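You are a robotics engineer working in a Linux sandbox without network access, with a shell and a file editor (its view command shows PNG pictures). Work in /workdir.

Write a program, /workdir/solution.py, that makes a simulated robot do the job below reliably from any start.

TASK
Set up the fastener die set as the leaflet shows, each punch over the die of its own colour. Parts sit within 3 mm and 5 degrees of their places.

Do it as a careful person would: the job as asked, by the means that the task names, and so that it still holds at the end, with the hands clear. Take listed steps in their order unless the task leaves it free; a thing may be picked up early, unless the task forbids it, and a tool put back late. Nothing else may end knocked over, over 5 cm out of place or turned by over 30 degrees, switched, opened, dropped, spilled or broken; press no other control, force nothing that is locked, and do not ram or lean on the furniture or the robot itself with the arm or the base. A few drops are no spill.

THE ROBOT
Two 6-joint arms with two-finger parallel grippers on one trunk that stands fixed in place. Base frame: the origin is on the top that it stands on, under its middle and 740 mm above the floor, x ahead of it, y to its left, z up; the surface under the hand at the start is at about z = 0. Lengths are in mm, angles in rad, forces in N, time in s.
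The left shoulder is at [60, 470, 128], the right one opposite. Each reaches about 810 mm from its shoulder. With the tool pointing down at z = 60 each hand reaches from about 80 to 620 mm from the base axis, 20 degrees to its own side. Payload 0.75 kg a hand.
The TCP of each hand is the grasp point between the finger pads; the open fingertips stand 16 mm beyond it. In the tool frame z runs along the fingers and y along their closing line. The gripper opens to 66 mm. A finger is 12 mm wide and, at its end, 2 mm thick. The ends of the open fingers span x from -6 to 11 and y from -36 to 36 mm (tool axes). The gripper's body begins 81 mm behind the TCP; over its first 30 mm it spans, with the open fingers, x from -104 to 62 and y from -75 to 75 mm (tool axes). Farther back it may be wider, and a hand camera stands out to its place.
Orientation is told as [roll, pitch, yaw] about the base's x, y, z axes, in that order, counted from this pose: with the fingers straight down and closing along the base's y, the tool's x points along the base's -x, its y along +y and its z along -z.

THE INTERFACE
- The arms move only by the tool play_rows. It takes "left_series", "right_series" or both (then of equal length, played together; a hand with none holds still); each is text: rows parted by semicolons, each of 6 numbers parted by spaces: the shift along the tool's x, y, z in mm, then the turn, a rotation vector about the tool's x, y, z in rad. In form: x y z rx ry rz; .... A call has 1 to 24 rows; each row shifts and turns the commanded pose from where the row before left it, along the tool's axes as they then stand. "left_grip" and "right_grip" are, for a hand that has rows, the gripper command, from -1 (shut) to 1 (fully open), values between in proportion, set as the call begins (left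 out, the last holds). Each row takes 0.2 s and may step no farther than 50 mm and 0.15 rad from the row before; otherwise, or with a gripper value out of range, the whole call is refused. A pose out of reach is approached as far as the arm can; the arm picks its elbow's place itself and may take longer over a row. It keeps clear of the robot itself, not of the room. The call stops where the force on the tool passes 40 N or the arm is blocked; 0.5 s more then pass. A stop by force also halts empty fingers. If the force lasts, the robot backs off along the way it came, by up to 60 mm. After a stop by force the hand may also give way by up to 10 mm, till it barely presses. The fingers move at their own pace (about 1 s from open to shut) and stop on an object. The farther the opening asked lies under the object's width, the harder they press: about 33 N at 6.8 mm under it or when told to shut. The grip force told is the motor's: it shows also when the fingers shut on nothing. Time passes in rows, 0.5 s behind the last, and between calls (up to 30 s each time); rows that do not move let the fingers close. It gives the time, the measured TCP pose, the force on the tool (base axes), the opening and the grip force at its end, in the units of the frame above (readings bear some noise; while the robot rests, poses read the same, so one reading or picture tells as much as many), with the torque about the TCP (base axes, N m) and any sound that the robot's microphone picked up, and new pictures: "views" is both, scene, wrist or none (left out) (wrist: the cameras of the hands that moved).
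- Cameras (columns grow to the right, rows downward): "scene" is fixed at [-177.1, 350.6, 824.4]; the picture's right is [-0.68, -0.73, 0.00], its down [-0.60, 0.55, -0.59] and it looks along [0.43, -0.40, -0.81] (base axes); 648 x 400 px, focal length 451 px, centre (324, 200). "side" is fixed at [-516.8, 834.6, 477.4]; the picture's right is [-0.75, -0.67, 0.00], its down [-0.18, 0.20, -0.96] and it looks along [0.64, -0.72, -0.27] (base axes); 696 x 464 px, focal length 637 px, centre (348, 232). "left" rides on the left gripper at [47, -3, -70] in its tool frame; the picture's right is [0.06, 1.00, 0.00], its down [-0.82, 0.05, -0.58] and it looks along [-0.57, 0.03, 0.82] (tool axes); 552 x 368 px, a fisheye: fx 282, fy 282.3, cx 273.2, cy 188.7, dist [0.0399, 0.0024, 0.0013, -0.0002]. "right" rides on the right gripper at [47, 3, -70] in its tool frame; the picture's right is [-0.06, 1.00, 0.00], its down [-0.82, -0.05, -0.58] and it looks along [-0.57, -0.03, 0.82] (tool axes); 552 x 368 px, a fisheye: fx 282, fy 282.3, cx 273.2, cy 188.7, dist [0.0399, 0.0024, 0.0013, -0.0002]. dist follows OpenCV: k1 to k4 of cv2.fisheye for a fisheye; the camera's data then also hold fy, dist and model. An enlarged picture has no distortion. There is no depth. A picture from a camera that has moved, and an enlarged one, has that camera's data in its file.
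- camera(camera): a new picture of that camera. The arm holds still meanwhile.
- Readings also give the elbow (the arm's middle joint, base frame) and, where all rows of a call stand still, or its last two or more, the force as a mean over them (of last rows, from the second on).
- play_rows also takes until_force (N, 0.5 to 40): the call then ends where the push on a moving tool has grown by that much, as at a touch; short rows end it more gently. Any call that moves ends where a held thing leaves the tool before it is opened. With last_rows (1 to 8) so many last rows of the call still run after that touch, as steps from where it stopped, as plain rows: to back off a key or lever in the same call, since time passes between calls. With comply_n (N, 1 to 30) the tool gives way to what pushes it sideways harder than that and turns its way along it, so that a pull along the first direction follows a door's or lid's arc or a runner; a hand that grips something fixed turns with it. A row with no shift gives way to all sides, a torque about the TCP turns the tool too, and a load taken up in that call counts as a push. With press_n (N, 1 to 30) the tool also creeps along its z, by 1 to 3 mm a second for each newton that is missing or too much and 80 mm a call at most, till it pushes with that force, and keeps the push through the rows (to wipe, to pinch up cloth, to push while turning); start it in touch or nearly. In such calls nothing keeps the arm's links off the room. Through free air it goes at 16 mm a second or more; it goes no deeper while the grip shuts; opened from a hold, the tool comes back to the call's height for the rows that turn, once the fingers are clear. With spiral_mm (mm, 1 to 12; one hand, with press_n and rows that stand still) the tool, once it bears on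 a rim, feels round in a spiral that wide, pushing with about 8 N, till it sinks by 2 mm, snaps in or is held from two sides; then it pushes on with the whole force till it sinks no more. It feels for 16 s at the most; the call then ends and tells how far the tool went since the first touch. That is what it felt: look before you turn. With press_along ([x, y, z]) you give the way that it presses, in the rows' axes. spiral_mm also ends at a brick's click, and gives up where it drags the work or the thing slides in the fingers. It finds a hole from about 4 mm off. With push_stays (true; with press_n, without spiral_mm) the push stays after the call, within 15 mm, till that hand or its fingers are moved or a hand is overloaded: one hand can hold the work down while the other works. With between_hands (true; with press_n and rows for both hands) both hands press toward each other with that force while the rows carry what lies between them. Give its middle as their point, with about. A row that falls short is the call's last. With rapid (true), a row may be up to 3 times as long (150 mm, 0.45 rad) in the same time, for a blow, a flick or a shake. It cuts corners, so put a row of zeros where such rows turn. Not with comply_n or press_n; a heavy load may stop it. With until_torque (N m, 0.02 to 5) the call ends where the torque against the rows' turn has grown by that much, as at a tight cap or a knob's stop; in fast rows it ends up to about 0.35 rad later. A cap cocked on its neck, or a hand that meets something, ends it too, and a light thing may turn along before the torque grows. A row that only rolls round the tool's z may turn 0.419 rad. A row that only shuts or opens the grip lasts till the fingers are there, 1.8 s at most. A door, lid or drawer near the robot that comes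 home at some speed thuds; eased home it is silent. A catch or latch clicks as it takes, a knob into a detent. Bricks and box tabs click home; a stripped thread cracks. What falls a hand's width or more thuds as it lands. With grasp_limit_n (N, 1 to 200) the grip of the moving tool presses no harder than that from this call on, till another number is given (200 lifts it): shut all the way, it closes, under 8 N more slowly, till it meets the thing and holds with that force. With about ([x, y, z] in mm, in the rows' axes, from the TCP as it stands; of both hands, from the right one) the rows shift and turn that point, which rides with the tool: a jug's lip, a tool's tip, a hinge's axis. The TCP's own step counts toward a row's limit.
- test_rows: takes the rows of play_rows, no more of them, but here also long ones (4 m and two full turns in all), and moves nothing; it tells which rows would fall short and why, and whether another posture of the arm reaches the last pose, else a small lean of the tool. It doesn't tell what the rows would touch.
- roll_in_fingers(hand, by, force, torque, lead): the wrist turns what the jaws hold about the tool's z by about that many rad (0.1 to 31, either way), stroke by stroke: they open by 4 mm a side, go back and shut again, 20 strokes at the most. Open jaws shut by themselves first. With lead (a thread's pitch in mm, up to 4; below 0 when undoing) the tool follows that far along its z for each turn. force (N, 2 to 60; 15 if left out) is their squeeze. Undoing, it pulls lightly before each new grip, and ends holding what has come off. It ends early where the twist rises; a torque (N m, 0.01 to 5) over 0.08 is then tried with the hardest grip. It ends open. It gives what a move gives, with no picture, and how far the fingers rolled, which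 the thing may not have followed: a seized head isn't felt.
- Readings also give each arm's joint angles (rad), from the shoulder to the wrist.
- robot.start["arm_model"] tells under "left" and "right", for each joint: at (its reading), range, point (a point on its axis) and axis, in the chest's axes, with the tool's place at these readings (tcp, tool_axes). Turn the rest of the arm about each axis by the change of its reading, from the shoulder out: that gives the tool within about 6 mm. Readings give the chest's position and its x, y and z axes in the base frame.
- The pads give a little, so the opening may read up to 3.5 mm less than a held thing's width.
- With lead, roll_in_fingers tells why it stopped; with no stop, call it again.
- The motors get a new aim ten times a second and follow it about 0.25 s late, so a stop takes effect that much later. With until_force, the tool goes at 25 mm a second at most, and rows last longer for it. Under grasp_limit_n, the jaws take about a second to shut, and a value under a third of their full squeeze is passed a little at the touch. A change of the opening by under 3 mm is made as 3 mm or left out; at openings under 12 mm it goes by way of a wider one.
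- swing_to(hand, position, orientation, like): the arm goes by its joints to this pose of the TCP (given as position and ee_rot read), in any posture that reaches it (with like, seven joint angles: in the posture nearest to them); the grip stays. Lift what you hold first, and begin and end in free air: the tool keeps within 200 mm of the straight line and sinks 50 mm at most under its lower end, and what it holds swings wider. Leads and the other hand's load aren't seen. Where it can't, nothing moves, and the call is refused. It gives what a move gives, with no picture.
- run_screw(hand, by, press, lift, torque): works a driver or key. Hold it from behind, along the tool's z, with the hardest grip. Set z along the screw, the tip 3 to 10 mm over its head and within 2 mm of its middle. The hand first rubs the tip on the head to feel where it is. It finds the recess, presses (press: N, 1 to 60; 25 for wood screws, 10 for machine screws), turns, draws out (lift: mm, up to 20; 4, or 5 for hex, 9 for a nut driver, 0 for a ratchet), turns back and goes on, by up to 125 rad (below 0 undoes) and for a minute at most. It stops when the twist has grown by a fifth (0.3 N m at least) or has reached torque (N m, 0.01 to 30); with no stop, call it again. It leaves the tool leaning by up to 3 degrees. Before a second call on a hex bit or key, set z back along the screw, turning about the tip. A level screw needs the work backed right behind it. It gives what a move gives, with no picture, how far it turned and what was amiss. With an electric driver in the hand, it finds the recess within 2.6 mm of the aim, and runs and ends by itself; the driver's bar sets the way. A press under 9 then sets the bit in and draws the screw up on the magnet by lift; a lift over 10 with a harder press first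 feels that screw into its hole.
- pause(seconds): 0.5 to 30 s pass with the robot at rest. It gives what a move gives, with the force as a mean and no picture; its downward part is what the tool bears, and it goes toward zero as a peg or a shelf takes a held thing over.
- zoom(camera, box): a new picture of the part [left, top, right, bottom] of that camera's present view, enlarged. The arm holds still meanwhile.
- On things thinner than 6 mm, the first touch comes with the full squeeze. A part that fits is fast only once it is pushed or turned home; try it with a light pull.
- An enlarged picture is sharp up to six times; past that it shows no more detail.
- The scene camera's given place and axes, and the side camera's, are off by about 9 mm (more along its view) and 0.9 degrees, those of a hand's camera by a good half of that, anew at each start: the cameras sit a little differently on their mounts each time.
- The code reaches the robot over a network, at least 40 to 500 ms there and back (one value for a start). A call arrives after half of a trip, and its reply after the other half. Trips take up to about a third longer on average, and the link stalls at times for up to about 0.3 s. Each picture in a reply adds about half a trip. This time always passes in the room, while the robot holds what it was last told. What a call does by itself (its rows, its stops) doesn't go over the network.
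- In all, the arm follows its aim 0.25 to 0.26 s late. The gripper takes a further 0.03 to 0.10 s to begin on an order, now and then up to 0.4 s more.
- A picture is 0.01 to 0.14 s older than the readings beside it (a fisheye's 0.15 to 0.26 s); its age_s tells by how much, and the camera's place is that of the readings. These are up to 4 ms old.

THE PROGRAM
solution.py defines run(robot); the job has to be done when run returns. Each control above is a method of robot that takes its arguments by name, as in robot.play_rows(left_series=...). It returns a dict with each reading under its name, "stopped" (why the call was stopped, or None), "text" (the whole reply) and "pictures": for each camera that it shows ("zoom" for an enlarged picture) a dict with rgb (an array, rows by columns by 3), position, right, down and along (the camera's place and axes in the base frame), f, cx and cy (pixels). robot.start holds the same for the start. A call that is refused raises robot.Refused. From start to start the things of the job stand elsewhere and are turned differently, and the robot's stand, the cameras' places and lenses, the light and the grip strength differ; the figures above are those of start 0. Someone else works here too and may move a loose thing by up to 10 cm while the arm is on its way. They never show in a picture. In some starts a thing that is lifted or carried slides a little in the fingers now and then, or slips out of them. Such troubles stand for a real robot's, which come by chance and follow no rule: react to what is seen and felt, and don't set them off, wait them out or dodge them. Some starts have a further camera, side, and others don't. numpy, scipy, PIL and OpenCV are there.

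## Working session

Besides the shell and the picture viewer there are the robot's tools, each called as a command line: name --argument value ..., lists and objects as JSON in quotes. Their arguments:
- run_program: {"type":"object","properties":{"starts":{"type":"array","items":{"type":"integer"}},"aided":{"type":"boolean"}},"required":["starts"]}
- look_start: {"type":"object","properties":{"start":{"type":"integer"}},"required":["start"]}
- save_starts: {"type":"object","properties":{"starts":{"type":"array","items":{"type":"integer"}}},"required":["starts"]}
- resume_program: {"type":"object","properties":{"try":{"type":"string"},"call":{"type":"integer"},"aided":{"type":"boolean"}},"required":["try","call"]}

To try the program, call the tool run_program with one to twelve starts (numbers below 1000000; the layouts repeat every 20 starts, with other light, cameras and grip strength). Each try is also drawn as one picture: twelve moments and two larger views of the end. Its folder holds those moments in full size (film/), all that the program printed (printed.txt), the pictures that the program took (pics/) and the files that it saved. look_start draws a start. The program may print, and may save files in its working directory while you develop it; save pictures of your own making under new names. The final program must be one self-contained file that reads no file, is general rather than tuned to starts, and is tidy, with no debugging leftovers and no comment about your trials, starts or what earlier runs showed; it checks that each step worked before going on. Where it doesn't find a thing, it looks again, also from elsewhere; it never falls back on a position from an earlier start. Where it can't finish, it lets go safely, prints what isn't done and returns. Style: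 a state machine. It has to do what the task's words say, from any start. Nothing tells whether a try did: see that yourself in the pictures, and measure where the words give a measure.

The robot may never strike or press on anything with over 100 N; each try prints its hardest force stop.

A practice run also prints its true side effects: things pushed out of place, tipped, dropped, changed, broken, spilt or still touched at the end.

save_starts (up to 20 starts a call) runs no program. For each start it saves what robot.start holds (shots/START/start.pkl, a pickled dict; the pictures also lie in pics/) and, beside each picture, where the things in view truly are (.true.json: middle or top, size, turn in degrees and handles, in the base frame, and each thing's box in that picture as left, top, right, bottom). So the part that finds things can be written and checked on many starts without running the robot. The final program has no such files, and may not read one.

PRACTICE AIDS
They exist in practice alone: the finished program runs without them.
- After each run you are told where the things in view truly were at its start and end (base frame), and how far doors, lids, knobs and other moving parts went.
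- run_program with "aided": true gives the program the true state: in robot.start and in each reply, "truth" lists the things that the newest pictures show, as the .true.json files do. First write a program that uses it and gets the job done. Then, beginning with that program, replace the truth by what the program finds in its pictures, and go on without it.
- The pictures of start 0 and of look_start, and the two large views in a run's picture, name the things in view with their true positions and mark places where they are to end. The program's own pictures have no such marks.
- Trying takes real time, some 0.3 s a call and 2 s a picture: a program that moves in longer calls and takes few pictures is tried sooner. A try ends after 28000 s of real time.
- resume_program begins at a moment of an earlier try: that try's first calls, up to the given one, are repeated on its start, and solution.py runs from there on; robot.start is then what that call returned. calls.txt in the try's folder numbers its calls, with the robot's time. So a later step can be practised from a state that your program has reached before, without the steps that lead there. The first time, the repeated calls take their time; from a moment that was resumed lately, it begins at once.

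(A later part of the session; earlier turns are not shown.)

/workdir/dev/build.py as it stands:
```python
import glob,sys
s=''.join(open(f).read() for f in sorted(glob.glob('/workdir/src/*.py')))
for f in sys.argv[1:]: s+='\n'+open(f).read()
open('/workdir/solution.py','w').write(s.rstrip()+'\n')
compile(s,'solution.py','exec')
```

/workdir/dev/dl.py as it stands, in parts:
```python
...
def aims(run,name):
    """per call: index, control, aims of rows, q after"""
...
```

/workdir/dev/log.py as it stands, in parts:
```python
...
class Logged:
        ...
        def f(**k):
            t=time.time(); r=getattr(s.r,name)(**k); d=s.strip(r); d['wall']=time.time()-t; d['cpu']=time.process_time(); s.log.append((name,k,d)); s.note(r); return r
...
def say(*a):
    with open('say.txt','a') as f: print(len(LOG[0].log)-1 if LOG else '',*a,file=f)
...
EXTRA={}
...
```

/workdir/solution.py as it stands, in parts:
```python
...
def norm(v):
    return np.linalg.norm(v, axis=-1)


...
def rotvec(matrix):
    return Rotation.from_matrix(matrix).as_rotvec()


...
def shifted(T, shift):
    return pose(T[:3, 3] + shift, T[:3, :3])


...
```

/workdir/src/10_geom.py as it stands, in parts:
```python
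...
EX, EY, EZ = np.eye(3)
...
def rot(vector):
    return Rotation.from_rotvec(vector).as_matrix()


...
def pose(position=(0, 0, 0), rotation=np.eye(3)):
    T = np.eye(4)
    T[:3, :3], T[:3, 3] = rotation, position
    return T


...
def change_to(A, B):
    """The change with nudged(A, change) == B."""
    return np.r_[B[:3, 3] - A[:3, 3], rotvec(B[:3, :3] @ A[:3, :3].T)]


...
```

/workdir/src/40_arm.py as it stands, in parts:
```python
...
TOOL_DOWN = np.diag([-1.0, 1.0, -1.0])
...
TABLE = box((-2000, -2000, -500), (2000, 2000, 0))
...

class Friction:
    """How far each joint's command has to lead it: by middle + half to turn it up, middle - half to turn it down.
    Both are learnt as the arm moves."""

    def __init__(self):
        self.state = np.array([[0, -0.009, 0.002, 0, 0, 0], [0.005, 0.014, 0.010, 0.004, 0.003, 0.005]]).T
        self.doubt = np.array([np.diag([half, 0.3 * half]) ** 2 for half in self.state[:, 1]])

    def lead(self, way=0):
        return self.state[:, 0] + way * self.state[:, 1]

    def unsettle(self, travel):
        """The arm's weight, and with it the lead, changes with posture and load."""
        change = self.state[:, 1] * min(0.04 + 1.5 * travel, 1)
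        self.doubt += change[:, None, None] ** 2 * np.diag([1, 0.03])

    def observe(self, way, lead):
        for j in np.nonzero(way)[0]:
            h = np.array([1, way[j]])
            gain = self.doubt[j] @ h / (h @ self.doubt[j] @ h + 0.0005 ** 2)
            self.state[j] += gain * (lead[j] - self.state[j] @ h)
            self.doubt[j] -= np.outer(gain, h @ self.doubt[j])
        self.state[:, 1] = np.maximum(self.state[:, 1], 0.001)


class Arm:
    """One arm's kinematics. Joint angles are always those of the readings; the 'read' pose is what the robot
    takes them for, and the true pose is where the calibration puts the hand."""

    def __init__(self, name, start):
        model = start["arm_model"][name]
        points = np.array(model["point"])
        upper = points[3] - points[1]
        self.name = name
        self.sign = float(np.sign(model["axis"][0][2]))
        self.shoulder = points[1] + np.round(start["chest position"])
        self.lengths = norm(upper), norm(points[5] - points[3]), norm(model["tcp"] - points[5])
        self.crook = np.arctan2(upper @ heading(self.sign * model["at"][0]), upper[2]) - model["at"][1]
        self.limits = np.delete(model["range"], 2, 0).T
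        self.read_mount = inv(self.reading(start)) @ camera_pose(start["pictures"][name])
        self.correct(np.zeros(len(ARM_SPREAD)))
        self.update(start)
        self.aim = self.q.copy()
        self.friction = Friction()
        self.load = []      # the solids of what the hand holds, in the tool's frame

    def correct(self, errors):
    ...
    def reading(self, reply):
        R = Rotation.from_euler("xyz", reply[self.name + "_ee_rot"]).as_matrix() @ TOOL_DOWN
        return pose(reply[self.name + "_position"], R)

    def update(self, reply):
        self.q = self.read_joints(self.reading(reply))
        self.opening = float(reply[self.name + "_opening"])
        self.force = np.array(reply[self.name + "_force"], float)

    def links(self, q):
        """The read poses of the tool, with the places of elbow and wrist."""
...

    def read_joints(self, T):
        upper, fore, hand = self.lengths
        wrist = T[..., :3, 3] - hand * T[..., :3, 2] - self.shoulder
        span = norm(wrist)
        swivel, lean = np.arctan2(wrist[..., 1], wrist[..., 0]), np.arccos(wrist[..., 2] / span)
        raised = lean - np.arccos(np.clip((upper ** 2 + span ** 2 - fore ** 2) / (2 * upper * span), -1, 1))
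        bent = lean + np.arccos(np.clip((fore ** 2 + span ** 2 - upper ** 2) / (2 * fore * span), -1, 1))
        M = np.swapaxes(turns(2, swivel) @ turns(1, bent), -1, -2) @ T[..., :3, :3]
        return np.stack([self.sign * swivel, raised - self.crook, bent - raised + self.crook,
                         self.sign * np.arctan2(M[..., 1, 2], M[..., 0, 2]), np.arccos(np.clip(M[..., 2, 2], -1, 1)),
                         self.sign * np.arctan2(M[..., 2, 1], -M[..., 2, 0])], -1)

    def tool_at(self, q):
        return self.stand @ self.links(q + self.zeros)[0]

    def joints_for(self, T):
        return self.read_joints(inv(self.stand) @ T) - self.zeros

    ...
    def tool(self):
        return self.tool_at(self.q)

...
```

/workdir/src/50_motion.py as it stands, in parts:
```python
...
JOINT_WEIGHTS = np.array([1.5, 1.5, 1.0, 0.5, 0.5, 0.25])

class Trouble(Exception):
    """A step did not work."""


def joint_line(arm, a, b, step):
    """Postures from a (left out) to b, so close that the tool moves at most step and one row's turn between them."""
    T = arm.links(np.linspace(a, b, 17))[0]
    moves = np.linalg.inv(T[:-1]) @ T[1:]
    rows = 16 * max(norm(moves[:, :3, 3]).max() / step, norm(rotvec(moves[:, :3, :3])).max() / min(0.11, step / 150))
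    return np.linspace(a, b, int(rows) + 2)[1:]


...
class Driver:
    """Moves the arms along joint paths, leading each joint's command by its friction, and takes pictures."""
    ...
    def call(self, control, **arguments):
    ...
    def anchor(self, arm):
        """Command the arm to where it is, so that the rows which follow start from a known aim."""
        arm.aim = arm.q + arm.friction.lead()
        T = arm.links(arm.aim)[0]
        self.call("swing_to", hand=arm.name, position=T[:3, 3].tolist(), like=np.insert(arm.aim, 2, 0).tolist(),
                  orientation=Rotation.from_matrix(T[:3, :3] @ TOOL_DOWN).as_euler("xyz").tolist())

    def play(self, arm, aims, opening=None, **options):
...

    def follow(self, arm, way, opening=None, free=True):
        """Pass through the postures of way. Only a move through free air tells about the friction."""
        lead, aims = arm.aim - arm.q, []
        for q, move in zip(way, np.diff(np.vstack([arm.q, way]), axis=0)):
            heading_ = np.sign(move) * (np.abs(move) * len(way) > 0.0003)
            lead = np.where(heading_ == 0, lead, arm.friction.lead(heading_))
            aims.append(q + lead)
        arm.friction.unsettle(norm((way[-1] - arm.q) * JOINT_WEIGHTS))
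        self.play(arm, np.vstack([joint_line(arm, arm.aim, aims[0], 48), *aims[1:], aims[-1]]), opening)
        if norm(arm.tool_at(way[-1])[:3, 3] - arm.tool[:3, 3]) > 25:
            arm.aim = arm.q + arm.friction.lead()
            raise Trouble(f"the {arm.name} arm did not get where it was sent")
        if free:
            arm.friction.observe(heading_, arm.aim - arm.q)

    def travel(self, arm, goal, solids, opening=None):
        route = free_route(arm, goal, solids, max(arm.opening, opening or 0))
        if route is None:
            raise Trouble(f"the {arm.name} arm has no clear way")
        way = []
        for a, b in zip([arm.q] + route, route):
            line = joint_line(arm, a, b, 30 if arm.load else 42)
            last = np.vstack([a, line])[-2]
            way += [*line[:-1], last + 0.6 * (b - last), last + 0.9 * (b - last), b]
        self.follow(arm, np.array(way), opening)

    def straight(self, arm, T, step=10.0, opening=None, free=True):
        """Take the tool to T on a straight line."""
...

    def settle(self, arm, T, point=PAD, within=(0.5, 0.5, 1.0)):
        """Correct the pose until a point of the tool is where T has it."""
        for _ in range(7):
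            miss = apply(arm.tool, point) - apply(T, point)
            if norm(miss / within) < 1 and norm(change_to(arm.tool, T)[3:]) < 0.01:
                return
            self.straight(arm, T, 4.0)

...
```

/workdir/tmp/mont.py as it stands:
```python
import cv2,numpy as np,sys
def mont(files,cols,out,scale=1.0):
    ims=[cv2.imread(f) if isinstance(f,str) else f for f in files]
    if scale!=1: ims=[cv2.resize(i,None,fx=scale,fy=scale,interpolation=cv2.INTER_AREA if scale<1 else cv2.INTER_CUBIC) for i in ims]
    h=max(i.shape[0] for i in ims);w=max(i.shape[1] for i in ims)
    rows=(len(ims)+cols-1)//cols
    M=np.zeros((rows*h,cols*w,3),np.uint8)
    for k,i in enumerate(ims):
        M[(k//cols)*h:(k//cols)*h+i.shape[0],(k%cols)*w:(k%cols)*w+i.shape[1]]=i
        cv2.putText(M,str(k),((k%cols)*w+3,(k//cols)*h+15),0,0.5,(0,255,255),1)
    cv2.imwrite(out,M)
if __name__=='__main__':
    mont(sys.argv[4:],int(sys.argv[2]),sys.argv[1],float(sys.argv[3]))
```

View /workdir/tmp/m0.png

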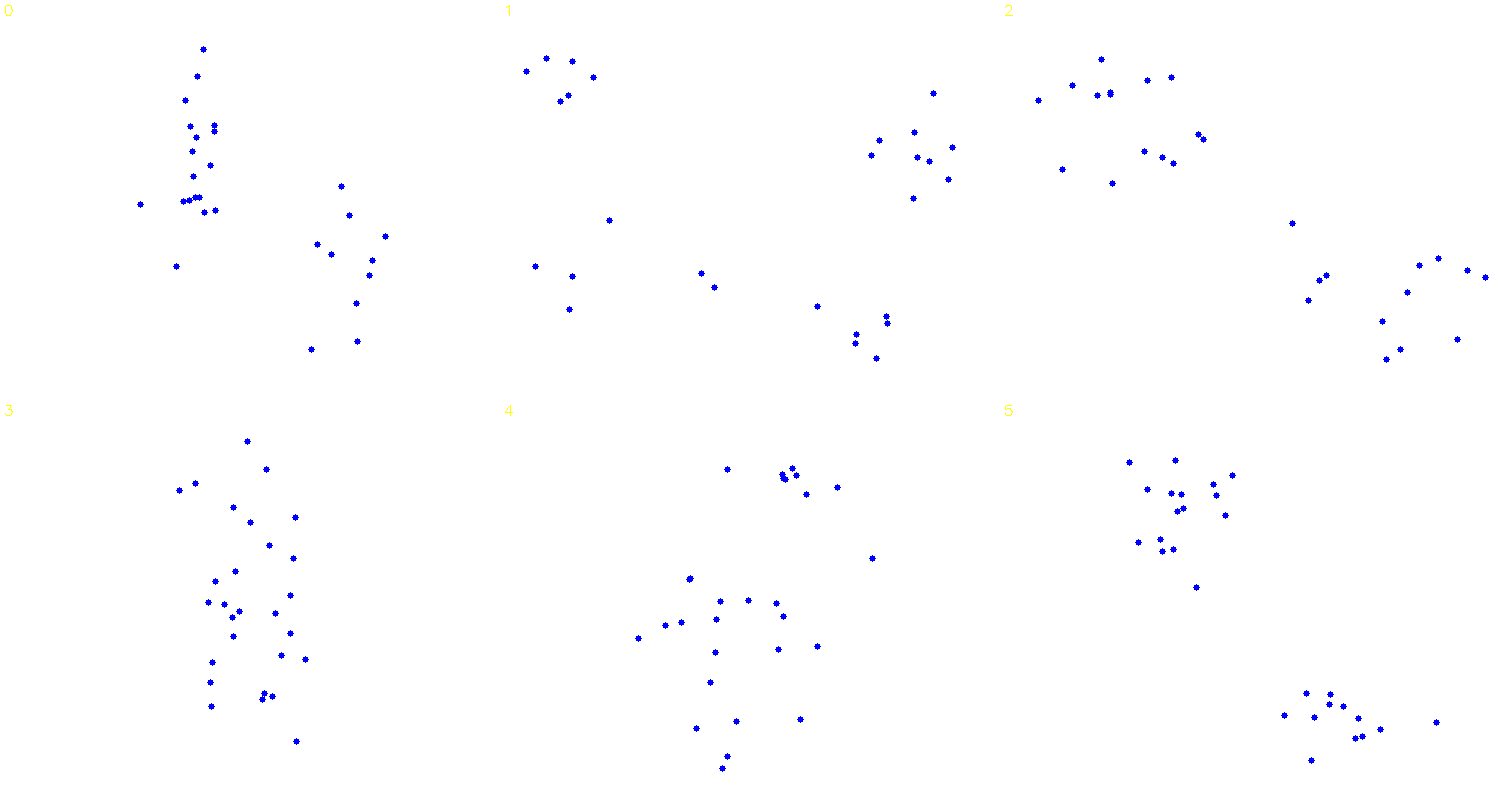

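```bash
cd /workdir && cat > dev/e5.py <<'E'
@logged
def run(robot):
    d=Driver(robot); a=d.arms[0]
    R=rot(-1*EZ)@TOOL_DOWN
    def sw(p):
        T=pose(p,R); a.aim=a.read_joints(T)
        d.call("swing_to", hand=a.name, position=list(map(float,p)), orientation=[0,0,-1.])
    def rep(tag,f,n=8):
        Q=[]
        for i in range(n): f(); Q.append(np.r_[(a.aim-a.q)*1e3,change_to(a.links(a.aim)[0],a.links(a.q)[0])[:3]])
        Q=np.array(Q); say(tag,'mean',Q.mean(0),'std',Q.std(0)); EXTRA[tag]=Q
    P=np.array([260,60,150.])
    def rows(ps): d.play(a,np.array([a.read_joints(pose(p,R)) for p in ps]))
    rep('swing',lambda:(sw(P+30*EZ),sw(P)))
    up=[P+30*EZ]*3
    rep('rows6',lambda:rows(up+[P+z*EZ for z in(25,20,15,10,5,0)]))
    rep('rows6+3',lambda:rows(up+[P+z*EZ for z in(25,20,15,10,5,0,0,0,0)]))
    rep('rows1',lambda:rows(up+[P]))
    rep('slow',lambda:rows(up+[P+z*EZ for z in(20,14,10,8,7,6,5,4,3,2,1.5,1,.5,0)]))
    rep('zero',lambda:rows([P]),10)
    rep('pause',lambda:d.call('pause',seconds=.5),3)
    k=[0]
    def ramp(): k[0]+=1; rows([P-k[0]*0.4*EZ])
    rep('ramp',ramp,20)
    def ramp2(): k[0]+=1; sw(P-k[0]*0.4*EZ)
    rep('ramp2',ramp2,20)
    say(robot.log[-1][2]['t']-robot.log[-2][2]['t'],robot.log[-1][2]['wall'])
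E
python dev/build.py dev/log.py dev/e5.py
```

```text
(no output)
```

run_program --starts '[20]' --aided true

```text
start 20: the program ran to its end; ended at 155 s after 101 calls; force stops 0; side effects: none; picture: runs/007_start20/film.png
truly, at the start (base frame, mm): snap die middle [342.0, 115.0, 12.0], turned -156.0 degrees; snap punch middle [165.0, -182.0, 19.0], turned -144.0 degrees; eyelet die middle [223.0, 204.0, 12.0], turned -29.0 degrees; eyelet punch middle [180.0, -82.0, 19.0], turned 115.0 degrees; rivet die middle [135.0, 195.0, 12.0], turned 144.0 degrees; rivet punch middle [302.0, -43.0, 19.0], turned -101.0 degrees; die spring middle [429.0, -23.0, 20.0], turned -78.0 degrees; die spring middle [375.0, 33.0, 20.0], turned -158.0 degrees; punch plate middle [290.0, -374.0, 7.0], turned 4.0 degrees; punch holder middle [350.0, -240.0, 17.0], turned -90.0 degrees; leaflet middle [579.0, -61.0, 133.0], turned -86.0 degrees; plate rest middle [250.0, -270.0, 6.0], turned -90.0 degrees
truly, at the end (base frame, mm): snap die middle [342.0, 115.0, 12.0], turned -156.0 degrees; snap punch middle [165.0, -182.0, 19.0], turned -144.0 degrees; eyelet die middle [223.0, 204.0, 12.0], turned -29.0 degrees; eyelet punch middle [180.0, -82.0, 19.0], turned 115.0 degrees; rivet die middle [135.0, 195.0, 12.0], turned 144.0 degrees; rivet punch middle [302.0, -43.0, 19.0], turned -101.0 degrees; die spring middle [429.0, -23.0, 20.0], turned -78.0 degrees; die spring middle [375.0, 33.0, 20.0], turned -158.0 degrees; punch plate middle [290.0, -374.0, 7.0], turned 4.0 degrees; punch holder middle [350.0, -240.0, 17.0], turned -90.0 degrees; leaflet middle [579.0, -61.0, 133.0], turned -86.0 degrees; plate rest middle [250.0, -270.0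, 6.0], turned -90.0 degrees
```

```bash
cd /workdir && cat runs/007_start20/say.txt; python -c "
import pickle,numpy as np
np.set_printoptions(precision=1,suppress=True,linewidth=200)
V,E=pickle.load(open('runs/007_start20/views.pkl','rb'))
for k in('zero','ramp','ramp2'): print(k);print(E[k].T)"
```

```text
16 swing mean [ 1.06 -9.29 -0.82  1.17 -2.   -5.08  0.46  0.69 -4.48] std [0.4  0.41 2.36 0.83 2.26 1.3  0.11 0.18 0.67]
24 rows6 mean [ 1.26 -8.74 -1.54  0.92 -0.92 -3.6   0.51  0.68 -4.44] std [0.27 0.5  2.35 0.36 1.77 0.61 0.14 0.21 0.63]
32 rows6+3 mean [ 1.41 -9.48 -0.9   0.81 -0.8  -2.07  0.64  0.53 -4.59] std [0.6  1.04 3.21 0.99 1.64 1.1  0.27 0.51 0.96]
40 rows1 mean [  1.01 -13.41   0.98   1.06  -1.92  -2.36   0.65   0.2   -5.82] std [0.3  2.34 3.64 0.59 1.69 0.42 0.38 0.77 1.59]
48 slow mean [  0.98 -16.13  -2.24   1.78  -0.48  -3.11   0.56   0.66  -8.01] std [0.26 0.45 1.94 0.05 1.52 0.43 0.09 0.24 0.46]
58 zero mean [  1.59 -15.4   -1.98   1.72  -1.96  -2.61   0.7    1.    -7.6 ] std [0. 0. 0. 0. 0. 0. 0. 0. 0.]
61 pause mean [  1.59 -15.4   -1.98   1.72  -1.96  -2.61   0.7    1.    -7.6 ] std [0. 0. 0. 0. 0. 0. 0. 0. 0.]
81 ramp mean [  0.78 -13.82  -1.52   1.38  -0.58  -2.66   0.43   0.53  -6.75] std [0.27 1.05 2.2  0.21 1.81 0.65 0.22 0.27 0.7 ]
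101 ramp2 mean [ 0.83 -9.53 -1.58  0.89 -0.52 -2.16  0.31  0.63 -4.81] std [0.36 1.48 1.71 0.33 1.35 0.64 0.12 0.27 0.94]
101 0.9000000000000057 0.38734936714172363
zero
[[  1.6   1.6   1.6   1.6   1.6   1.6   1.6   1.6   1.6   1.6]
 [-15.4 -15.4 -15.4 -15.4 -15.4 -15.4 -15.4 -15.4 -15.4 -15.4]
 [ -2.   -2.   -2.   -2.   -2.   -2.   -2.   -2.   -2.   -2. ]
 [  1.7   1.7   1.7   1.7   1.7   1.7   1.7   1.7   1.7   1.7]
 [ -2.   -2.   -2.   -2.   -2.   -2.   -2.   -2.   -2.   -2. ]
 [ -2.6  -2.6  -2.6  -2.6  -2.6  -2.6  -2.6  -2.6  -2.6  -2.6]
 [  0.7   0.7   0.7   0.7   0.7   0.7   0.7   0.7   0.7   0.7]
 [  1.    1.    1.    1.    1.    1.    1.    1.    1.    1. ]
 [ -7.6  -7.6  -7.6  -7.6  -7.6  -7.6  -7.6  -7.6  -7.6  -7.6]]
ramp
[[  0.3   0.3   0.3   0.7   0.7   0.9   1.1   1.1   1.1   1.1   1.2   0.6   0.7   1.    0.9   0.9   0.8   0.6   0.6   0.6]
 [-15.  -14.8 -15.4 -15.4 -15.2 -14.7 -14.7 -14.5 -14.2 -14.  -13.6 -13.4 -13.1 -13.1 -12.8 -12.2 -13.1 -12.7 -12.5 -12.2]
 [ -3.7  -2.6  -0.3  -3.1  -2.3  -1.6  -0.4   0.7   1.3   2.3   2.1   0.6  -0.1  -0.8  -2.   -4.1  -5.1  -4.8  -3.8  -2.8]
 [  1.7   1.7   1.7   1.7   1.7   1.1   1.1   1.1   1.3   1.3   1.3   1.3   1.3   1.3   1.3   1.3   1.1   1.3   1.3   1.3]
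 [ -0.7  -2.   -3.6  -0.9  -1.9   0.1  -1.2  -2.4  -1.3  -2.6  -2.7  -1.5  -1.1  -0.4   0.5   2.1   2.    3.2   2.    0.8]
 [ -3.9  -3.9  -3.9  -3.5  -3.5  -2.2  -2.   -2.   -2.1  -2.1  -2.   -2.6  -2.5  -2.2  -2.3  -2.3  -2.4  -2.6  -2.6  -2.6]
 [  0.1   0.1   0.2   0.3   0.3   0.5   0.6   0.6   0.8   0.8   0.8   0.5   0.5   0.6   0.5   0.4   0.2   0.3   0.3   0.3]
 [  0.9   0.9   0.7   0.9   0.9   0.4   0.4   0.4   0.1   0.1   0.2   0.2   0.3   0.4   0.5   0.7   0.9   0.6   0.6   0.6]
 [ -7.9  -7.5  -7.1  -7.9  -7.6  -7.2  -6.8  -6.4  -6.1  -5.7  -5.6  -5.9  -6.   -6.2  -6.4  -6.8  -7.5  -7.2  -6.8  -6.4]]
ramp2
[[  0.6   0.6   1.1   1.1   1.1   1.5   1.5   1.5   1.    1.    1.    0.9   0.6   0.6   0.4   0.4   0.4   0.8   0.8   0.3]
 [-12.  -11.8 -10.9 -10.6 -10.4 -11.  -10.9 -10.6 -10.3 -10.1  -9.8  -8.9  -8.6  -8.3  -8.1  -7.9  -7.7  -7.6  -7.4  -7.6]
 [ -1.8  -0.8  -5.6  -4.6  -3.6  -1.6  -0.9   0.1  -2.7  -1.7  -0.8  -1.1   1.1   2.   -2.   -1.3  -0.3  -2.5  -1.5  -2.2]
 [  1.3   1.3   1.3   1.3   1.3   0.5   0.5   0.5   0.4   0.4   0.4   0.9   0.9   0.9   0.9   0.9   0.9   0.9   0.9   0.9]
 [ -0.5  -1.7   2.2   1.   -0.3  -0.5  -1.4  -2.7  -0.1  -1.3  -2.6   0.9  -1.7  -2.9   1.    0.1  -1.2   0.9  -0.3   0.6]
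 [ -2.6  -2.6  -2.1  -2.1  -2.1  -1.6  -1.6  -1.6  -2.1  -2.1  -2.1  -3.3  -3.6  -3.6  -1.8  -1.8  -1.8  -1.4  -1.4  -1.9]
 [  0.3   0.3   0.3   0.3   0.3   0.5   0.5   0.5   0.2   0.2   0.2   0.5   0.4   0.4   0.2   0.2   0.2   0.3   0.3   0.1]
 [  0.6   0.6   1.1   1.1   1.1   0.7   0.7   0.7   0.8   0.8   0.8   0.3   0.2   0.2   0.4   0.4   0.4   0.6   0.6   0.5]
 [ -6.   -5.6  -6.6  -6.2  -5.8  -5.5  -5.2  -4.8  -5.5  -5.1  -4.7  -4.4  -3.6  -3.2  -4.3  -4.   -3.6  -4.2  -3.8  -4.1]]
```

```bash
cd /workdir && cat > tmp/a.py <<'E'
exec(open('/workdir/dev/dl.py').read())
a,O=aims('runs/007_start20','left')
for o in O[16:24]+O[61:85]:
    d=o[4]; print(o[0],(o[2][-1]*1e3).round(1),(np.delete(d['left_joint angles'],2)*1e3).round().astype(int),d['left_position'],d['left_ee_rot'],d['left_elbow'][2])
E
python tmp/a.py
```

```text
17 [1117.   350.  1353.4   -0.  1438.3  117. ] [1115  360 1351   -2 1443  120] [260.5, 60.5, 146.4] [0.002, 0.011, -0.995] 388.0
18 [1117.   350.  1353.4   -0.  1438.3  117. ] [1115  360 1354   -2 1438  120] [260.6, 60.8, 145.3] [0.002, 0.011, -0.995] 388.0
19 [1117.   350.  1353.4   -0.  1438.3  117. ] [1115  360 1353   -2 1442  120] [260.7, 60.3, 146.2] [0.002, 0.011, -0.995] 388.0
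20 [1117.   350.  1353.4   -0.  1438.3  117. ] [1115  360 1354   -2 1438  120] [260.5, 60.7, 145.1] [0.002, 0.011, -0.995] 388.0
21 [1117.   350.  1353.4   -0.  1438.3  117. ] [1115  360 1356   -2 1438  120] [260.3, 61.0, 144.6] [0.003, 0.012, -0.995] 388.0
22 [1117.   350.  1353.4   -0.  1438.3  117. ] [1115  360 1356   -2 1440  120] [260.3, 60.9, 144.9] [0.003, 0.012, -0.995] 388.0
23 [1117.   350.  1353.4   -0.  1438.3  117. ] [1115  360 1353   -2 1442  119] [260.6, 60.6, 146.0] [0.002, 0.01, -0.996] 388.0
24 [1117.   350.  1353.4   -0.  1438.3  117. ] [1115  360 1353   -2 1442  119] [260.6, 60.6, 146.0] [0.002, 0.01, -0.996] 388.0
62 [1117.   350.2 1354.4   -0.  1437.   117. ] [1115  367 1356   -2 1440  119] [260.1, 60.9, 141.7] [0.004, 0.019, -0.996] 387.0
63 [1117.   350.4 1355.5   -0.  1435.8  117. ] [1115  367 1356   -2 1440  119] [260.1, 60.9, 141.7] [0.004, 0.019, -0.996] 387.0
64 [1117.   350.5 1356.5   -0.  1434.5  117. ] [1115  367 1356   -2 1438  119] [260.2, 60.7, 141.7] [0.004, 0.019, -0.996] 387.0
65 [1117.   350.7 1357.6   -0.  1433.3  117. ] [1115  367 1361   -2 1435  119] [260.3, 60.9, 140.5] [0.004, 0.019, -0.996] 387.0
66 [1117.   350.9 1358.6   -0.  1432.   117. ] [1115  367 1361   -2 1435  119] [260.3, 60.9, 140.4] [0.004, 0.019, -0.996] 387.0
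67 [1117.   351.1 1359.6   -0.  1430.8  117. ] [1115  367 1361   -2 1431  119] [260.5, 60.4, 140.4] [0.003, 0.016, -0.997] 387.0
68 [1117.   351.3 1360.7   -0.  1429.6  117. ] [1115  367 1361   -2 1431  119] [260.6, 60.4, 140.4] [0.003, 0.016, -0.997] 387.0
69 [1117.   351.5 1361.7   -0.  1428.3  117. ] [1115  367 1361   -2 1431  119] [260.6, 60.4, 140.4] [0.003, 0.016, -0.997] 387.0
70 [1117.   351.7 1362.8   -0.  1427.1  117. ] [1115  367 1361   -2 1428  119] [260.8, 60.1, 140.3] [0.003, 0.014, -0.997] 387.0
71 [1117.   351.9 1363.8   -0.  1425.9  117. ] [1115  367 1361   -2 1428  119] [260.8, 60.1, 140.3] [0.003, 0.014, -0.997] 387.0
72 [1117.   352.2 1364.8   -0.  1424.6  117. ] [1115  367 1363   -2 1428  119] [260.8, 60.2, 140.0] [0.003, 0.014, -0.997] 387.0
73 [1117.   352.4 1365.9   -0.  1423.4  117. ] [1115  367 1365   -2 1426  119] [260.5, 60.2, 139.3] [0.003, 0.014, -0.997] 387.0
74 [1117.   352.6 1366.9   -0.  1422.1  117. ] [1115  367 1367   -2 1424  119] [260.5, 60.3, 138.8] [0.003, 0.014, -0.997] 387.0
75 [1117.   352.8 1367.9   -0.  1420.9  117. ] [1115  367 1368   -2 1422  119] [260.6, 60.4, 138.2] [0.003, 0.014, -0.997] 387.0
76 [1117.   353.  1368.9   -0.  1419.7  117. ] [1115  367 1370   -2 1421  119] [260.5, 60.5, 137.6] [0.003, 0.014, -0.997] 387.0
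77 [1117.   353.2 1369.9   -0.  1418.4  117. ] [1115  367 1374   -2 1419  119] [260.4, 60.7, 136.8] [0.003, 0.014, -0.997] 387.0
78 [1117.   353.4 1371.    -0.  1417.2  117. ] [1115  367 1377   -2 1415  119] [260.2, 60.9, 135.7] [0.003, 0.016, -0.997] 387.0
79 [1117.   353.6 1372.    -0.  1416.   117. ] [1115  367 1377   -2 1414  119] [260.3, 60.6, 135.6] [0.003, 0.014, -0.997] 387.0
80 [1117.   353.9 1373.    -0.  1414.7  117. ] [1115  367 1377   -2 1414  119] [260.3, 60.6, 135.6] [0.003, 0.014, -0.997] 387.0
81 [1117.   354.1 1374.    -0.  1413.5  117. ] [1115  367 1377   -2 1414  119] [260.3, 60.6, 135.6] [0.003, 0.014, -0.997] 387.0
82 [1117.   354.3 1375.    -0.  1412.3  117. ] [1115  367 1377   -2 1414  119] [260.3, 60.6, 135.6] [0.003, 0.014, -0.997] 387.0
83 [1117.   354.5 1376.    -0.  1411.1  117. ] [1115  367 1377   -2 1414  119] [260.3, 60.6, 135.6] [0.003, 0.014, -0.997] 387.0
84 [1117.   354.8 1377.    -0.  1409.8  117. ] [1115  367 1381   -2 1410  119] [260.3, 61.1, 134.2] [0.003, 0.014, -0.997] 387.0
85 [1117.   355.  1378.    -0.  1408.6  117. ] [1115  367 1381   -2 1410  119] [260.3, 61.1, 134.2] [0.003, 0.014, -0.997] 387.0
```

```bash
cd /workdir && cat > tmp/fr.py <<'E'
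exec(open('/workdir/dev/dl.py').read())
for run in sys.argv[1:]:
  for name in('left','right'):
    a,O=aims(run,name)
    X=[[] for j in range(6)]
    for p,o in zip(O,O[1:]):
        if o[1]!='play_rows' or o[4][name+'_opening']<25 or len(o[2])<2: continue
        T,e,w=a.links(o[3]); dq=o[3]-p[3]; dc=o[2][-1]-(o[2][-3] if len(o[2])>2 else p[2][-1])
        q=o[3]
        # gravity features: height derivatives
        def pot(q):
            T,e,w=a.links(q); return np.array([e[2],w[2],T[2,3]-w[2]])
        G=np.array([(pot(q+1e-5*v)-pot(q))/1e-5 for v in np.eye(6)])/1000
        for j in range(6):
            if abs(dq[j])>0.004 and dq[j]*dc[j]>0: X[j].append(np.r_[1,np.sign(dq[j]),G[j],(o[2][-1]-q)[j]*1e3,abs(dq[j])])
    if len(X[0])<8: continue
    print(run,name)
    for j in range(6):
        x=np.array(X[j]); A=x[:,:5]; c=np.linalg.solve(A.T@A+np.diag([1,1e-3,1e-3,1e-3,1e-3]),A.T@x[:,5]); r=x[:,5]-A@c
        print(' ',j,len(x),c,'res',r.std().round(2),'big',r[x[:,6]>.03].std().round(2))
E
python tmp/fr.py runs/006_start0 runs/006_start20
```

```text
runs/006_start0 left
  0 52 [2.2  3.92 0.   0.   0.  ] res 5.21 big 3.57
  1 66 [ 1.91  7.93  4.02 42.52 -9.24] res 3.07 big 3.03
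  2 75 [-9.13  7.89  0.   -0.74 18.79] res 3.72 big 3.75
  3 70 [ 6.09  2.01  0.    0.   52.33] res 14.39 big 19.75
  4 80 [-1.08  0.11  0.    0.   31.87] res 3.99 big 4.43
  5 64 [-3.11  4.37  0.    0.    0.  ] res 11.93 big 14.3
runs/006_start20 left
  0 55 [-0.63  4.55  0.    0.    0.  ] res 2.37 big 2.84
  1 103 [-3.29  9.26 -0.7  34.61 -3.94] res 5.83 big 6.39
  2 115 [ 5.07  8.79  0.   53.98 11.33] res 8.34 big 10.37
  3 78 [ 0.37 -0.08  0.    0.   17.18] res 10.38 big 15.06
  4 133 [1.7  1.69 0.   0.   8.54] res 5.53 big 6.34
  5 105 [0.42 3.78 0.   0.   0.  ] res 9.74 big 14.02
```

```bash
cd /workdir && cat > tmp/a.py <<'E'
exec(open('/workdir/dev/dl.py').read())
a,O=aims('runs/006_start20','left')
for p,o,n in zip(O,O[1:],O[2:]):
    dq=o[3]-p[3]
    if abs(dq).max()>0.25: print(o[0],len(o[2]),'q',o[3],'dir',np.sign(dq).astype(int),'lag',((o[2][-1]-o[3])*1e3).round(),n[1][:5],((n[3]-o[3])*1e3).round() if n[1]=='pause' else '',round(o[4]['t']-p[4]['t']-.2*len(o[2]),1))
E
python tmp/a.py
```

```text
4 8 q [1.02 0.09 1.32 0.32 1.52 0.95] dir [ 1 -1  1  1 -1  1] lag [  2. -22. -16.   3.   2.   3.] pause [0. 0. 0. 0. 0. 0.] 0.7
7 24 q [ 1.31 -0.12  1.76 -0.34  1.03 -0.78] dir [ 1 -1  1 -1 -1 -1] lag [  2. -23.   1.  -4.  -7. -12.] play_  1.1
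8 24 q [ 1.61 -0.34  2.2  -0.99  0.53 -2.52] dir [ 1 -1  1 -1 -1 -1] lag [  5. -17.  -4.  -3.  -1.  -6.] play_  0.9
12 16 q [ 1.64  0.63  0.76 -0.85  1.7  -2.24] dir [ 1  1 -1  1  1  1] lag [  5.  -5. -26.  -5.   5.   4.] pause [0. 0. 0. 0. 0. 0.] 1.1
15 24 q [ 1.38  0.35  1.28 -0.08  1.29 -0.97] dir [-1 -1  1  1 -1  1] lag [ -3. -36.   4.  -1.  -6.  11.] play_  1.0
16 24 q [1.09 0.02 1.89 0.8  0.81 0.5 ] dir [-1 -1  1  1 -1  1] lag [ -6. -26.  -3.   6.   2.  11.] play_  0.7
17 22 q [ 0.85 -0.25  2.38  1.51  0.44  1.66] dir [-1 -1  1  1 -1  1] lag [ -5. -19.  -5. -12.   1.  18.] pause [0. 0. 0. 0. 0. 0.] 0.7
20 18 q [ 1.43 -0.18  2.14 -0.61  0.52  2.84] dir [ 1  1 -1 -1  1  1] lag [  6.  -7. -20.  -6.   0.   3.] pause [0. 0. 0. 0. 0. 0.] 1.1
23 24 q [ 1.07 -0.08  1.98  0.09  0.72 -0.48] dir [-1  1 -1  1  1 -1] lag [ -7.  -7. -24.   5.   6.  -8.] play_  1.3
24 19 q [ 0.82 -0.01  1.86  0.56  0.87 -2.69] dir [-1  1 -1  1  1 -1] lag [ -5.  -7. -18.   7.  -3.  -3.] pause [0. 0. 0. 0. 0. 0.] 0.7
27 24 q [1.13 0.48 1.17 0.05 1.49 0.07] dir [ 1  1 -1 -1  1  1] lag [  6.  -8. -21.  -1.   3.   9.] play_  1.0
57 14 q [ 0.71 -0.23  2.27  0.04  1.09  0.65] dir [-1 -1  1 -1 -1  1] lag [ -4. -17.   5.   1.  -6.   6.] play_  0.7
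86 13 q [ 1.   -0.    2.11  0.05  1.04 -0.06] dir [ 1  1 -1  1 -1 -1] lag [  9. -11.  -9.  -1.  -3.   4.] pause [0. 0. 0. 0. 0. 0.] 0.7
210 24 q [ 1.04 -0.4   2.82 -2.71  0.12  2.73] dir [ 1 -1  1 -1 -1  1] lag [  4.  -9.   0. -41.  -2.  43.] play_  0.7
229 6 q [ 1.04 -0.31  2.72 -2.7   0.08  2.71] dir [ 1 -1 -1  1 -1 -1] lag [-10. -15. -18. -52.  -0.  49.] pause [ -2.  -0.   0. -43.  -1.  41.] 1.0
232 6 q [ 1.05 -0.09  2.83 -3.04  0.52  3.06] dir [ 1  1  1 -1  1  1] lag [ 7. -1.  3.  6. 14. -2.] play_  1.0
240 6 q [ 1.09 -0.36  2.92 -2.88  0.36  2.9 ] dir [ 1 -1  1  1 -1 -1] lag [ -5. -23.   2. -15. -13.   6.] play_  1.2
241 24 q [ 1.03  0.13  2.13 -1.18  1.14  1.19] dir [-1  1 -1  1  1 -1] lag [ -6.  -3. -19.   3.   9.  -9.] play_  0.7
242 20 q [ 1.    0.49  1.55  0.04  1.7  -0.04] dir [-1  1 -1  1  1 -1] lag [ -6.  -8. -16.   2.   6.  -6.] pause [0. 0. 0. 0. 0. 0.] 0.7
268 13 q [ 0.93  0.73  0.93  0.04  1.49 -0.12] dir [-1  1 -1 -1 -1 -1] lag [ -5. -14.  -7.   2.  -8.  -4.] pause [ 0.  0. -1.  0.  0.  0.] 0.7
293 7 q [ 0.92  0.97  0.64  0.1   1.71 -0.12] dir [-1  1 -1  1  1 -1] lag [ -5.   5. -48.  -1.  21.  -5.] play_  1.0
302 6 q [ 0.91  1.08  0.32  0.09  1.94 -0.11] dir [-1  1 -1 -1  1  1] lag [ -6.  25. -88.   5.  38.   6.] play_  1.0
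303 6 q [ 0.94  0.8   0.85  0.05  1.5  -0.11] dir [ 1 -1  1 -1 -1 -1] lag [  5. -36.  -8.  -1.   3.  -5.] pause [0. 0. 0. 0. 0. 0.] 0.8
331 14 q [1.11 0.88 0.64 0.05 1.63 1.06] dir [ 1  1 -1  1  1  1] lag [  5. -14. -12.  -0.  -5.   8.] pause [ 0.  0. -0.  0.  0.  0.] 0.7
353 10 q [1.1  0.97 0.2  0.05 1.98 1.06] dir [-1  1 -1  1  1  1] lag [ -2. -61.  17.   1. -16.   2.] play_  1.0
354 13 q [ 0.84  0.09  1.88  0.05  1.17 -0.23] dir [-1 -1  1 -1 -1 -1] lag [ -4. -27.  -1.  -2.  -1.  -6.] pause [0. 0. 0. 0. 0. 0.] 0.7
459 20 q [ 0.67 -0.26  2.64  1.69  0.25 -1.94] dir [-1 -1  1  1 -1 -1] lag [ -7. -13.   0.   0.  -4.  -3.] pause [0. 0. 0. 0. 0. 0.] 0.7
462 5 q [ 0.71 -0.1   2.61  2.15  0.25 -2.39] dir [ 1  1 -1  1 -1 -1] lag [ -0.  -6. -17. -35.   2.  33.] play_  1.1
478 6 q [ 0.72 -0.17  2.53  1.57  0.21 -1.82] dir [-1 -1 -1 -1 -1  1] lag [  1. -13. -22. -13.  -5.  22.] pause [ -2.   0.  -1. -11.   3.   9.] 1.0
481 6 q [ 0.73 -0.05  2.56  2.2   0.24 -2.44] dir [ 1  1  1  1  1 -1] lag [  5.  -0.  -5. -12.   3.  10.] play_  1.0
```

```bash
cd /workdir
python - <<'E'
s=open('/workdir/src/40_arm.py').read()
a=s.index('class Friction:'); b=s.index('class Arm:')
s=s[:a]+'''class Friction:
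    """How far each joint's command has to lead it: by middle + half to turn it up, by middle - half to turn it
    down. Both are learnt as the arm moves; the shoulder's grow with the weight that it holds out."""

    scatter = np.array([1.2, 3.0, 4.0, 2.5, 3.0, 3.0]) / 1000

    def __init__(self):
        self.state = np.array([[0, -17, -9, 0, 0, 0], [5, 10, 8, 2, 2, 4.5]]).T / 1000
        self.doubt = self.scatter[:, None, None] ** 2 * np.diag([1, 0.3])

    @staticmethod
    def burden(q):
        return np.array([1, 0.2 + 0.6 * (np.sin(q[1] + 0.2) + np.sin(q[1] + q[2])), 1, 1, 1, 1])

    def lead(self, q, sense=0):
        return (self.state[:, 0] + sense * self.state[:, 1]) * self.burden(q)

    def unsettle(self, travel):
        self.doubt += self.scatter[:, None, None] ** 2 * np.diag([1, 0.05]) * min(0.02 + 3 * travel, 1)

    def observe(self, q, sense, lead):
        for j in np.nonzero(sense)[0]:
            h = np.array([1, sense[j]]) * self.burden(q)[j]
            gain = self.doubt[j] @ h / (h @ self.doubt[j] @ h + self.scatter[j] ** 2)
            self.state[j] += gain * np.clip(lead[j] - self.state[j] @ h, -4 * self.scatter[j], 4 * self.scatter[j])
            self.doubt[j] -= np.outer(gain, h @ self.doubt[j])
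        self.state[:, 1] = np.maximum(self.state[:, 1], 0.0005)


'''+s[b:]
s=s.replace('''        self.q = self.read_joints(self.reading(reply))
''','''        q = np.delete(reply[self.name + "_joint angles"], 2)
        self.q = q + np.linalg.pinv(self.jacobian(q)[:3]) @ (reply[self.name + "_position"] - self.links(q)[0][:3, 3])
''')
s=s.replace('''    def read_joints(self, T):''','''    def jacobian(self, q):
        T = self.links(q + 1e-5 * np.eye(7, 6))[0]
        return np.hstack([T[:6, :3, 3] - T[6, :3, 3], rotvec(T[:6, :3, :3] @ T[6, :3, :3].T)]).T / 1e-5

    def read_joints(self, T):''')
s=s.replace('''        self.friction = Friction()
''','''        self.friction = Friction()
        self.sense = np.zeros(6)    # which way each joint was last turned
''')
open('/workdir/src/40_arm.py','w').write(s)
s=open('/workdir/src/50_motion.py').read()
s=s.replace('arm.friction.lead()','arm.friction.lead(arm.q)')
a=s.index('    def follow('); b=s.index('    def travel(')
s=s[:a]+'''    def follow(self, arm, way, opening=None, free=True):
        """Pass through the postures of way. Only a move through free air tells about the friction."""
        moves = np.diff(np.vstack([arm.q, way]), axis=0)
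        moving = np.abs(moves).sum(0) > LEAST_TURN
        aims = [np.where(moving, q + arm.friction.lead(q, SHARE * np.sign(move)), arm.aim) for q, move in zip(way, moves)]
        arm.friction.unsettle(norm((way[-1] - arm.q) * JOINT_WEIGHTS))
        arm.sense = np.where(moving, np.sign(moves[-1]), arm.sense)
        taken_up = joint_line(arm, arm.aim, aims[0] - moves[0], TAKE)
        self.play(arm, np.vstack([taken_up, aims] + aims[-1:] * HOLD), opening)
        if norm(arm.tool_at(way[-1])[:3, 3] - arm.tool[:3, 3]) > 25:
            arm.aim = arm.q + arm.friction.lead(arm.q)
            raise Trouble(f"the {arm.name} arm did not get where it was sent")
        if free:
            arm.friction.observe(arm.q, arm.sense * moving, arm.aim - arm.q)

'''+s[b:]
s=s.replace('''    def settle(''','''    def nudge(self, arm, T):
        """A small correction toward T, by as few joints as will do: each that turns brings its own scatter."""
        weights = np.array([1, 1, 0.3, 35, 35, 45])
        J, miss = arm.jacobian(arm.q) * weights[:, None], change_to(arm.tool, T) * weights
        options = []
        for used in itertools.product((0, 1), repeat=6):
            turn = used * np.linalg.solve((J * used).T @ (J * used) + 100 * np.eye(6), (J * used).T @ miss)
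            scatter = norm(J.T) * Friction.scatter * np.where(turn * arm.sense < 0, 0.6, 0.3) * used
            options.append((norm(J @ turn - miss) ** 2 + norm(scatter) ** 2, turn))
        self.follow(arm, arm.q[None] + min(options[1:], key=lambda option: option[0])[1])

    def settle(''')
s=s.replace('''

class Trouble''','''LEAST_TURN = np.array([0.4, 1.0, 1.0, 0.8, 0.8, 1.5]) / 1000
SHARE,TAKE,HOLD=1,6,1


class Trouble''',1)
open('/workdir/src/50_motion.py','w').write(s)
E
cat > dev/e5.py <<'E'
@logged
def run(robot):
    global SHARE,TAKE,HOLD
    d=Driver(robot); a=d.arms[0]; d.anchor(a)
    rng=np.random.default_rng(0)
    V=[(1,6,1,0),(1,6,1,1),(.7,6,1,1),(1,3,1,1),(1,6,0,1),(.85,3,0,1)]
    res={v:[] for v in V}
    for p,yaw in(((260,24,150),-1),((250,300,90),0),((330,20,150),-2)):
        T=pose(p,rot(yaw*EZ)@TOOL_DOWN); d.travel(a,a.joints_for(T),[TABLE])
        for k in range(3):
          for v in V:
            SHARE,TAKE,HOLD,nu=v
            G=shifted(T,rng.normal(size=3)*4); d.straight(a,shifted(G,20*EZ+rng.normal(size=3)*3)); d.straight(a,G,6); E=[]
            for i in range(3):
                E.append(change_to(G,a.tool)); d.nudge(a,G) if nu else d.straight(a,G)
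            E.append(change_to(G,a.tool)); G=shifted(G,-6*EZ); d.straight(a,G,2); E.append(change_to(G,a.tool))
            res[v].append(E)
    EXTRA.update(res)
    for v in V:
        E=np.array(res[v]); say(v,'xy',np.sqrt((E[...,:2]**2).sum(2).mean(0)),'z',np.sqrt((E[...,2]**2).mean(0)),'rot',np.sqrt((E[...,3:]**2).sum(2).mean(0))*57)
    say(a.friction.state.T*1e3)
E
python dev/build.py dev/log.py dev/e5.py
```

```text
(no output)
```

run_program --starts '[20,40]' --aided true

```text
start 20: the program ran to its end; ended at 385 s after 220 calls; force stops 0; side effects: none; picture: runs/008_start20/film.png
truly, at the start (base frame, mm): snap die middle [342.0, 115.0, 12.0], turned -156.0 degrees; snap punch middle [165.0, -182.0, 19.0], turned -144.0 degrees; eyelet die middle [223.0, 204.0, 12.0], turned -29.0 degrees; eyelet punch middle [180.0, -82.0, 19.0], turned 115.0 degrees; rivet die middle [135.0, 195.0, 12.0], turned 144.0 degrees; rivet punch middle [302.0, -43.0, 19.0], turned -101.0 degrees; die spring middle [429.0, -23.0, 20.0], turned -78.0 degrees; die spring middle [375.0, 33.0, 20.0], turned -158.0 degrees; punch plate middle [290.0, -374.0, 7.0], turned 4.0 degrees; punch holder middle [350.0, -240.0, 17.0], turned -90.0 degrees; leaflet middle [579.0, -61.0, 133.0], turned -86.0 degrees; plate rest middle [250.0, -270.0, 6.0], turned -90.0 degrees
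truly, at the end (base frame, mm): snap die middle [342.0, 115.0, 12.0], turned -156.0 degrees; snap punch middle [165.0, -182.0, 19.0], turned -144.0 degrees; eyelet die middle [223.0, 204.0, 12.0], turned -29.0 degrees; eyelet punch middle [180.0, -82.0, 19.0], turned 115.0 degrees; rivet die middle [135.0, 195.0, 12.0], turned 144.0 degrees; rivet punch middle [302.0, -43.0, 19.0], turned -101.0 degrees; die spring middle [429.0, -23.0, 20.0], turned -78.0 degrees; die spring middle [375.0, 33.0, 20.0], turned -158.0 degrees; punch plate middle [290.0, -374.0, 7.0], turned 4.0 degrees; leaflet middle [579.0, -61.0, 133.0], turned -86.0 degrees; punch holder middle [350.0, -240.0, 17.0], turned -90.0 degrees; plate rest middle [250.0, -270.0, 6.0], turned -90.0 degrees
Traceback (most recent call last):
  File "solution.py", line 911, in run
    try: main(r)
         ~~~~^^^
  File "solution.py", line 924, in run
    T=pose(p,rot(yaw*EZ)@TOOL_DOWN); d.travel(a,a.joints_for(T),[TABLE])
                                     ~~~~~~~~^^^^^^^^^^^^^^^^^^^^^^^^^^^
  File "solution.py", line 795, in travel
    self.follow(arm, np.array(way), opening)
    ~~~~~~~~~~~^^^^^^^^^^^^^^^^^^^^^^^^^^^^^
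  File "solution.py", line 782, in follow
    raise Trouble(f"the {arm.name} arm did not get where it was sent")
<run_path>.Trouble: the left arm did not get where it was sent

start 40: the program ran to its end; ended at 606 s after 328 calls; force stops 0; side effects: none; picture: runs/008_start40/film.png
truly, at the start (base frame, mm): snap die middle [342.0, 115.0, 12.0], turned -156.0 degrees; snap punch middle [165.0, -182.0, 19.0], turned -144.0 degrees; eyelet die middle [223.0, 204.0, 12.0], turned -29.0 degrees; eyelet punch middle [180.0, -82.0, 19.0], turned 115.0 degrees; rivet die middle [135.0, 195.0, 12.0], turned 144.0 degrees; rivet punch middle [302.0, -43.0, 19.0], turned -101.0 degrees; die spring middle [429.0, -23.0, 20.0], turned -78.0 degrees; die spring middle [375.0, 33.0, 20.0], turned -158.0 degrees; punch plate middle [290.0, -374.0, 7.0], turned 4.0 degrees; punch holder middle [350.0, -240.0, 17.0], turned -90.0 degrees; plate rest middle [250.0, -270.0, 6.0], turned -90.0 degrees; leaflet middle [579.0, -61.0, 133.0], turned -86.0 degrees
truly, at the end (base frame, mm): snap die middle [342.0, 115.0, 12.0], turned -156.0 degrees; snap punch middle [165.0, -182.0, 19.0], turned -144.0 degrees; eyelet die middle [223.0, 204.0, 12.0], turned -29.0 degrees; eyelet punch middle [180.0, -82.0, 19.0], turned 115.0 degrees; rivet die middle [135.0, 195.0, 12.0], turned 144.0 degrees; rivet punch middle [302.0, -43.0, 19.0], turned -101.0 degrees; die spring middle [429.0, -23.0, 20.0], turned -78.0 degrees; die spring middle [375.0, 33.0, 20.0], turned -158.0 degrees; punch plate middle [290.0, -374.0, 7.0], turned 4.0 degrees; punch holder middle [350.0, -240.0, 17.0], turned -90.0 degrees; leaflet middle [579.0, -61.0, 133.0],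 turned -86.0 degrees; plate rest middle [250.0, -270.0, 6.0], turned -90.0 degrees
```

```bash
cd /workdir && cat runs/008_start*/say.txt
```

```text
328 (1, 6, 1, 0) xy [1.03 1.07 1.14 0.86 0.74] z [1.49 0.97 1.49 1.05 1.7 ] rot [0.33 0.33 0.27 0.27 0.23]
328 (1, 6, 1, 1) xy [0.79 0.91 0.82 0.74 0.62] z [1.12 1.77 0.49 0.59 0.67] rot [0.23 0.28 0.28 0.44 0.28]
328 (0.7, 6, 1, 1) xy [1.29 1.19 0.57 0.83 1.11] z [1.98 1.19 0.75 0.75 2.68] rot [0.24 0.27 0.22 0.37 0.35]
328 (1, 3, 1, 1) xy [0.84 0.75 0.67 0.63 1.14] z [1.25 0.75 0.5  1.05 1.03] rot [0.21 0.27 0.43 0.31 0.37]
328 (1, 6, 0, 1) xy [0.84 1.04 0.67 1.01 1.01] z [1.12 1.62 1.14 1.44 2.32] rot [0.26 0.5  0.41 0.45 0.36]
328 (0.85, 3, 0, 1) xy [1.14 1.3  0.83 0.88 0.92] z [1.22 0.92 1.21 0.97 1.33] rot [0.2  0.25 0.36 0.36 0.3 ]
328 [[ -0.83  -1.71 -38.78   2.87   9.61   5.04]
 [  5.58  10.67  12.6    2.69   2.8    5.78]]
```

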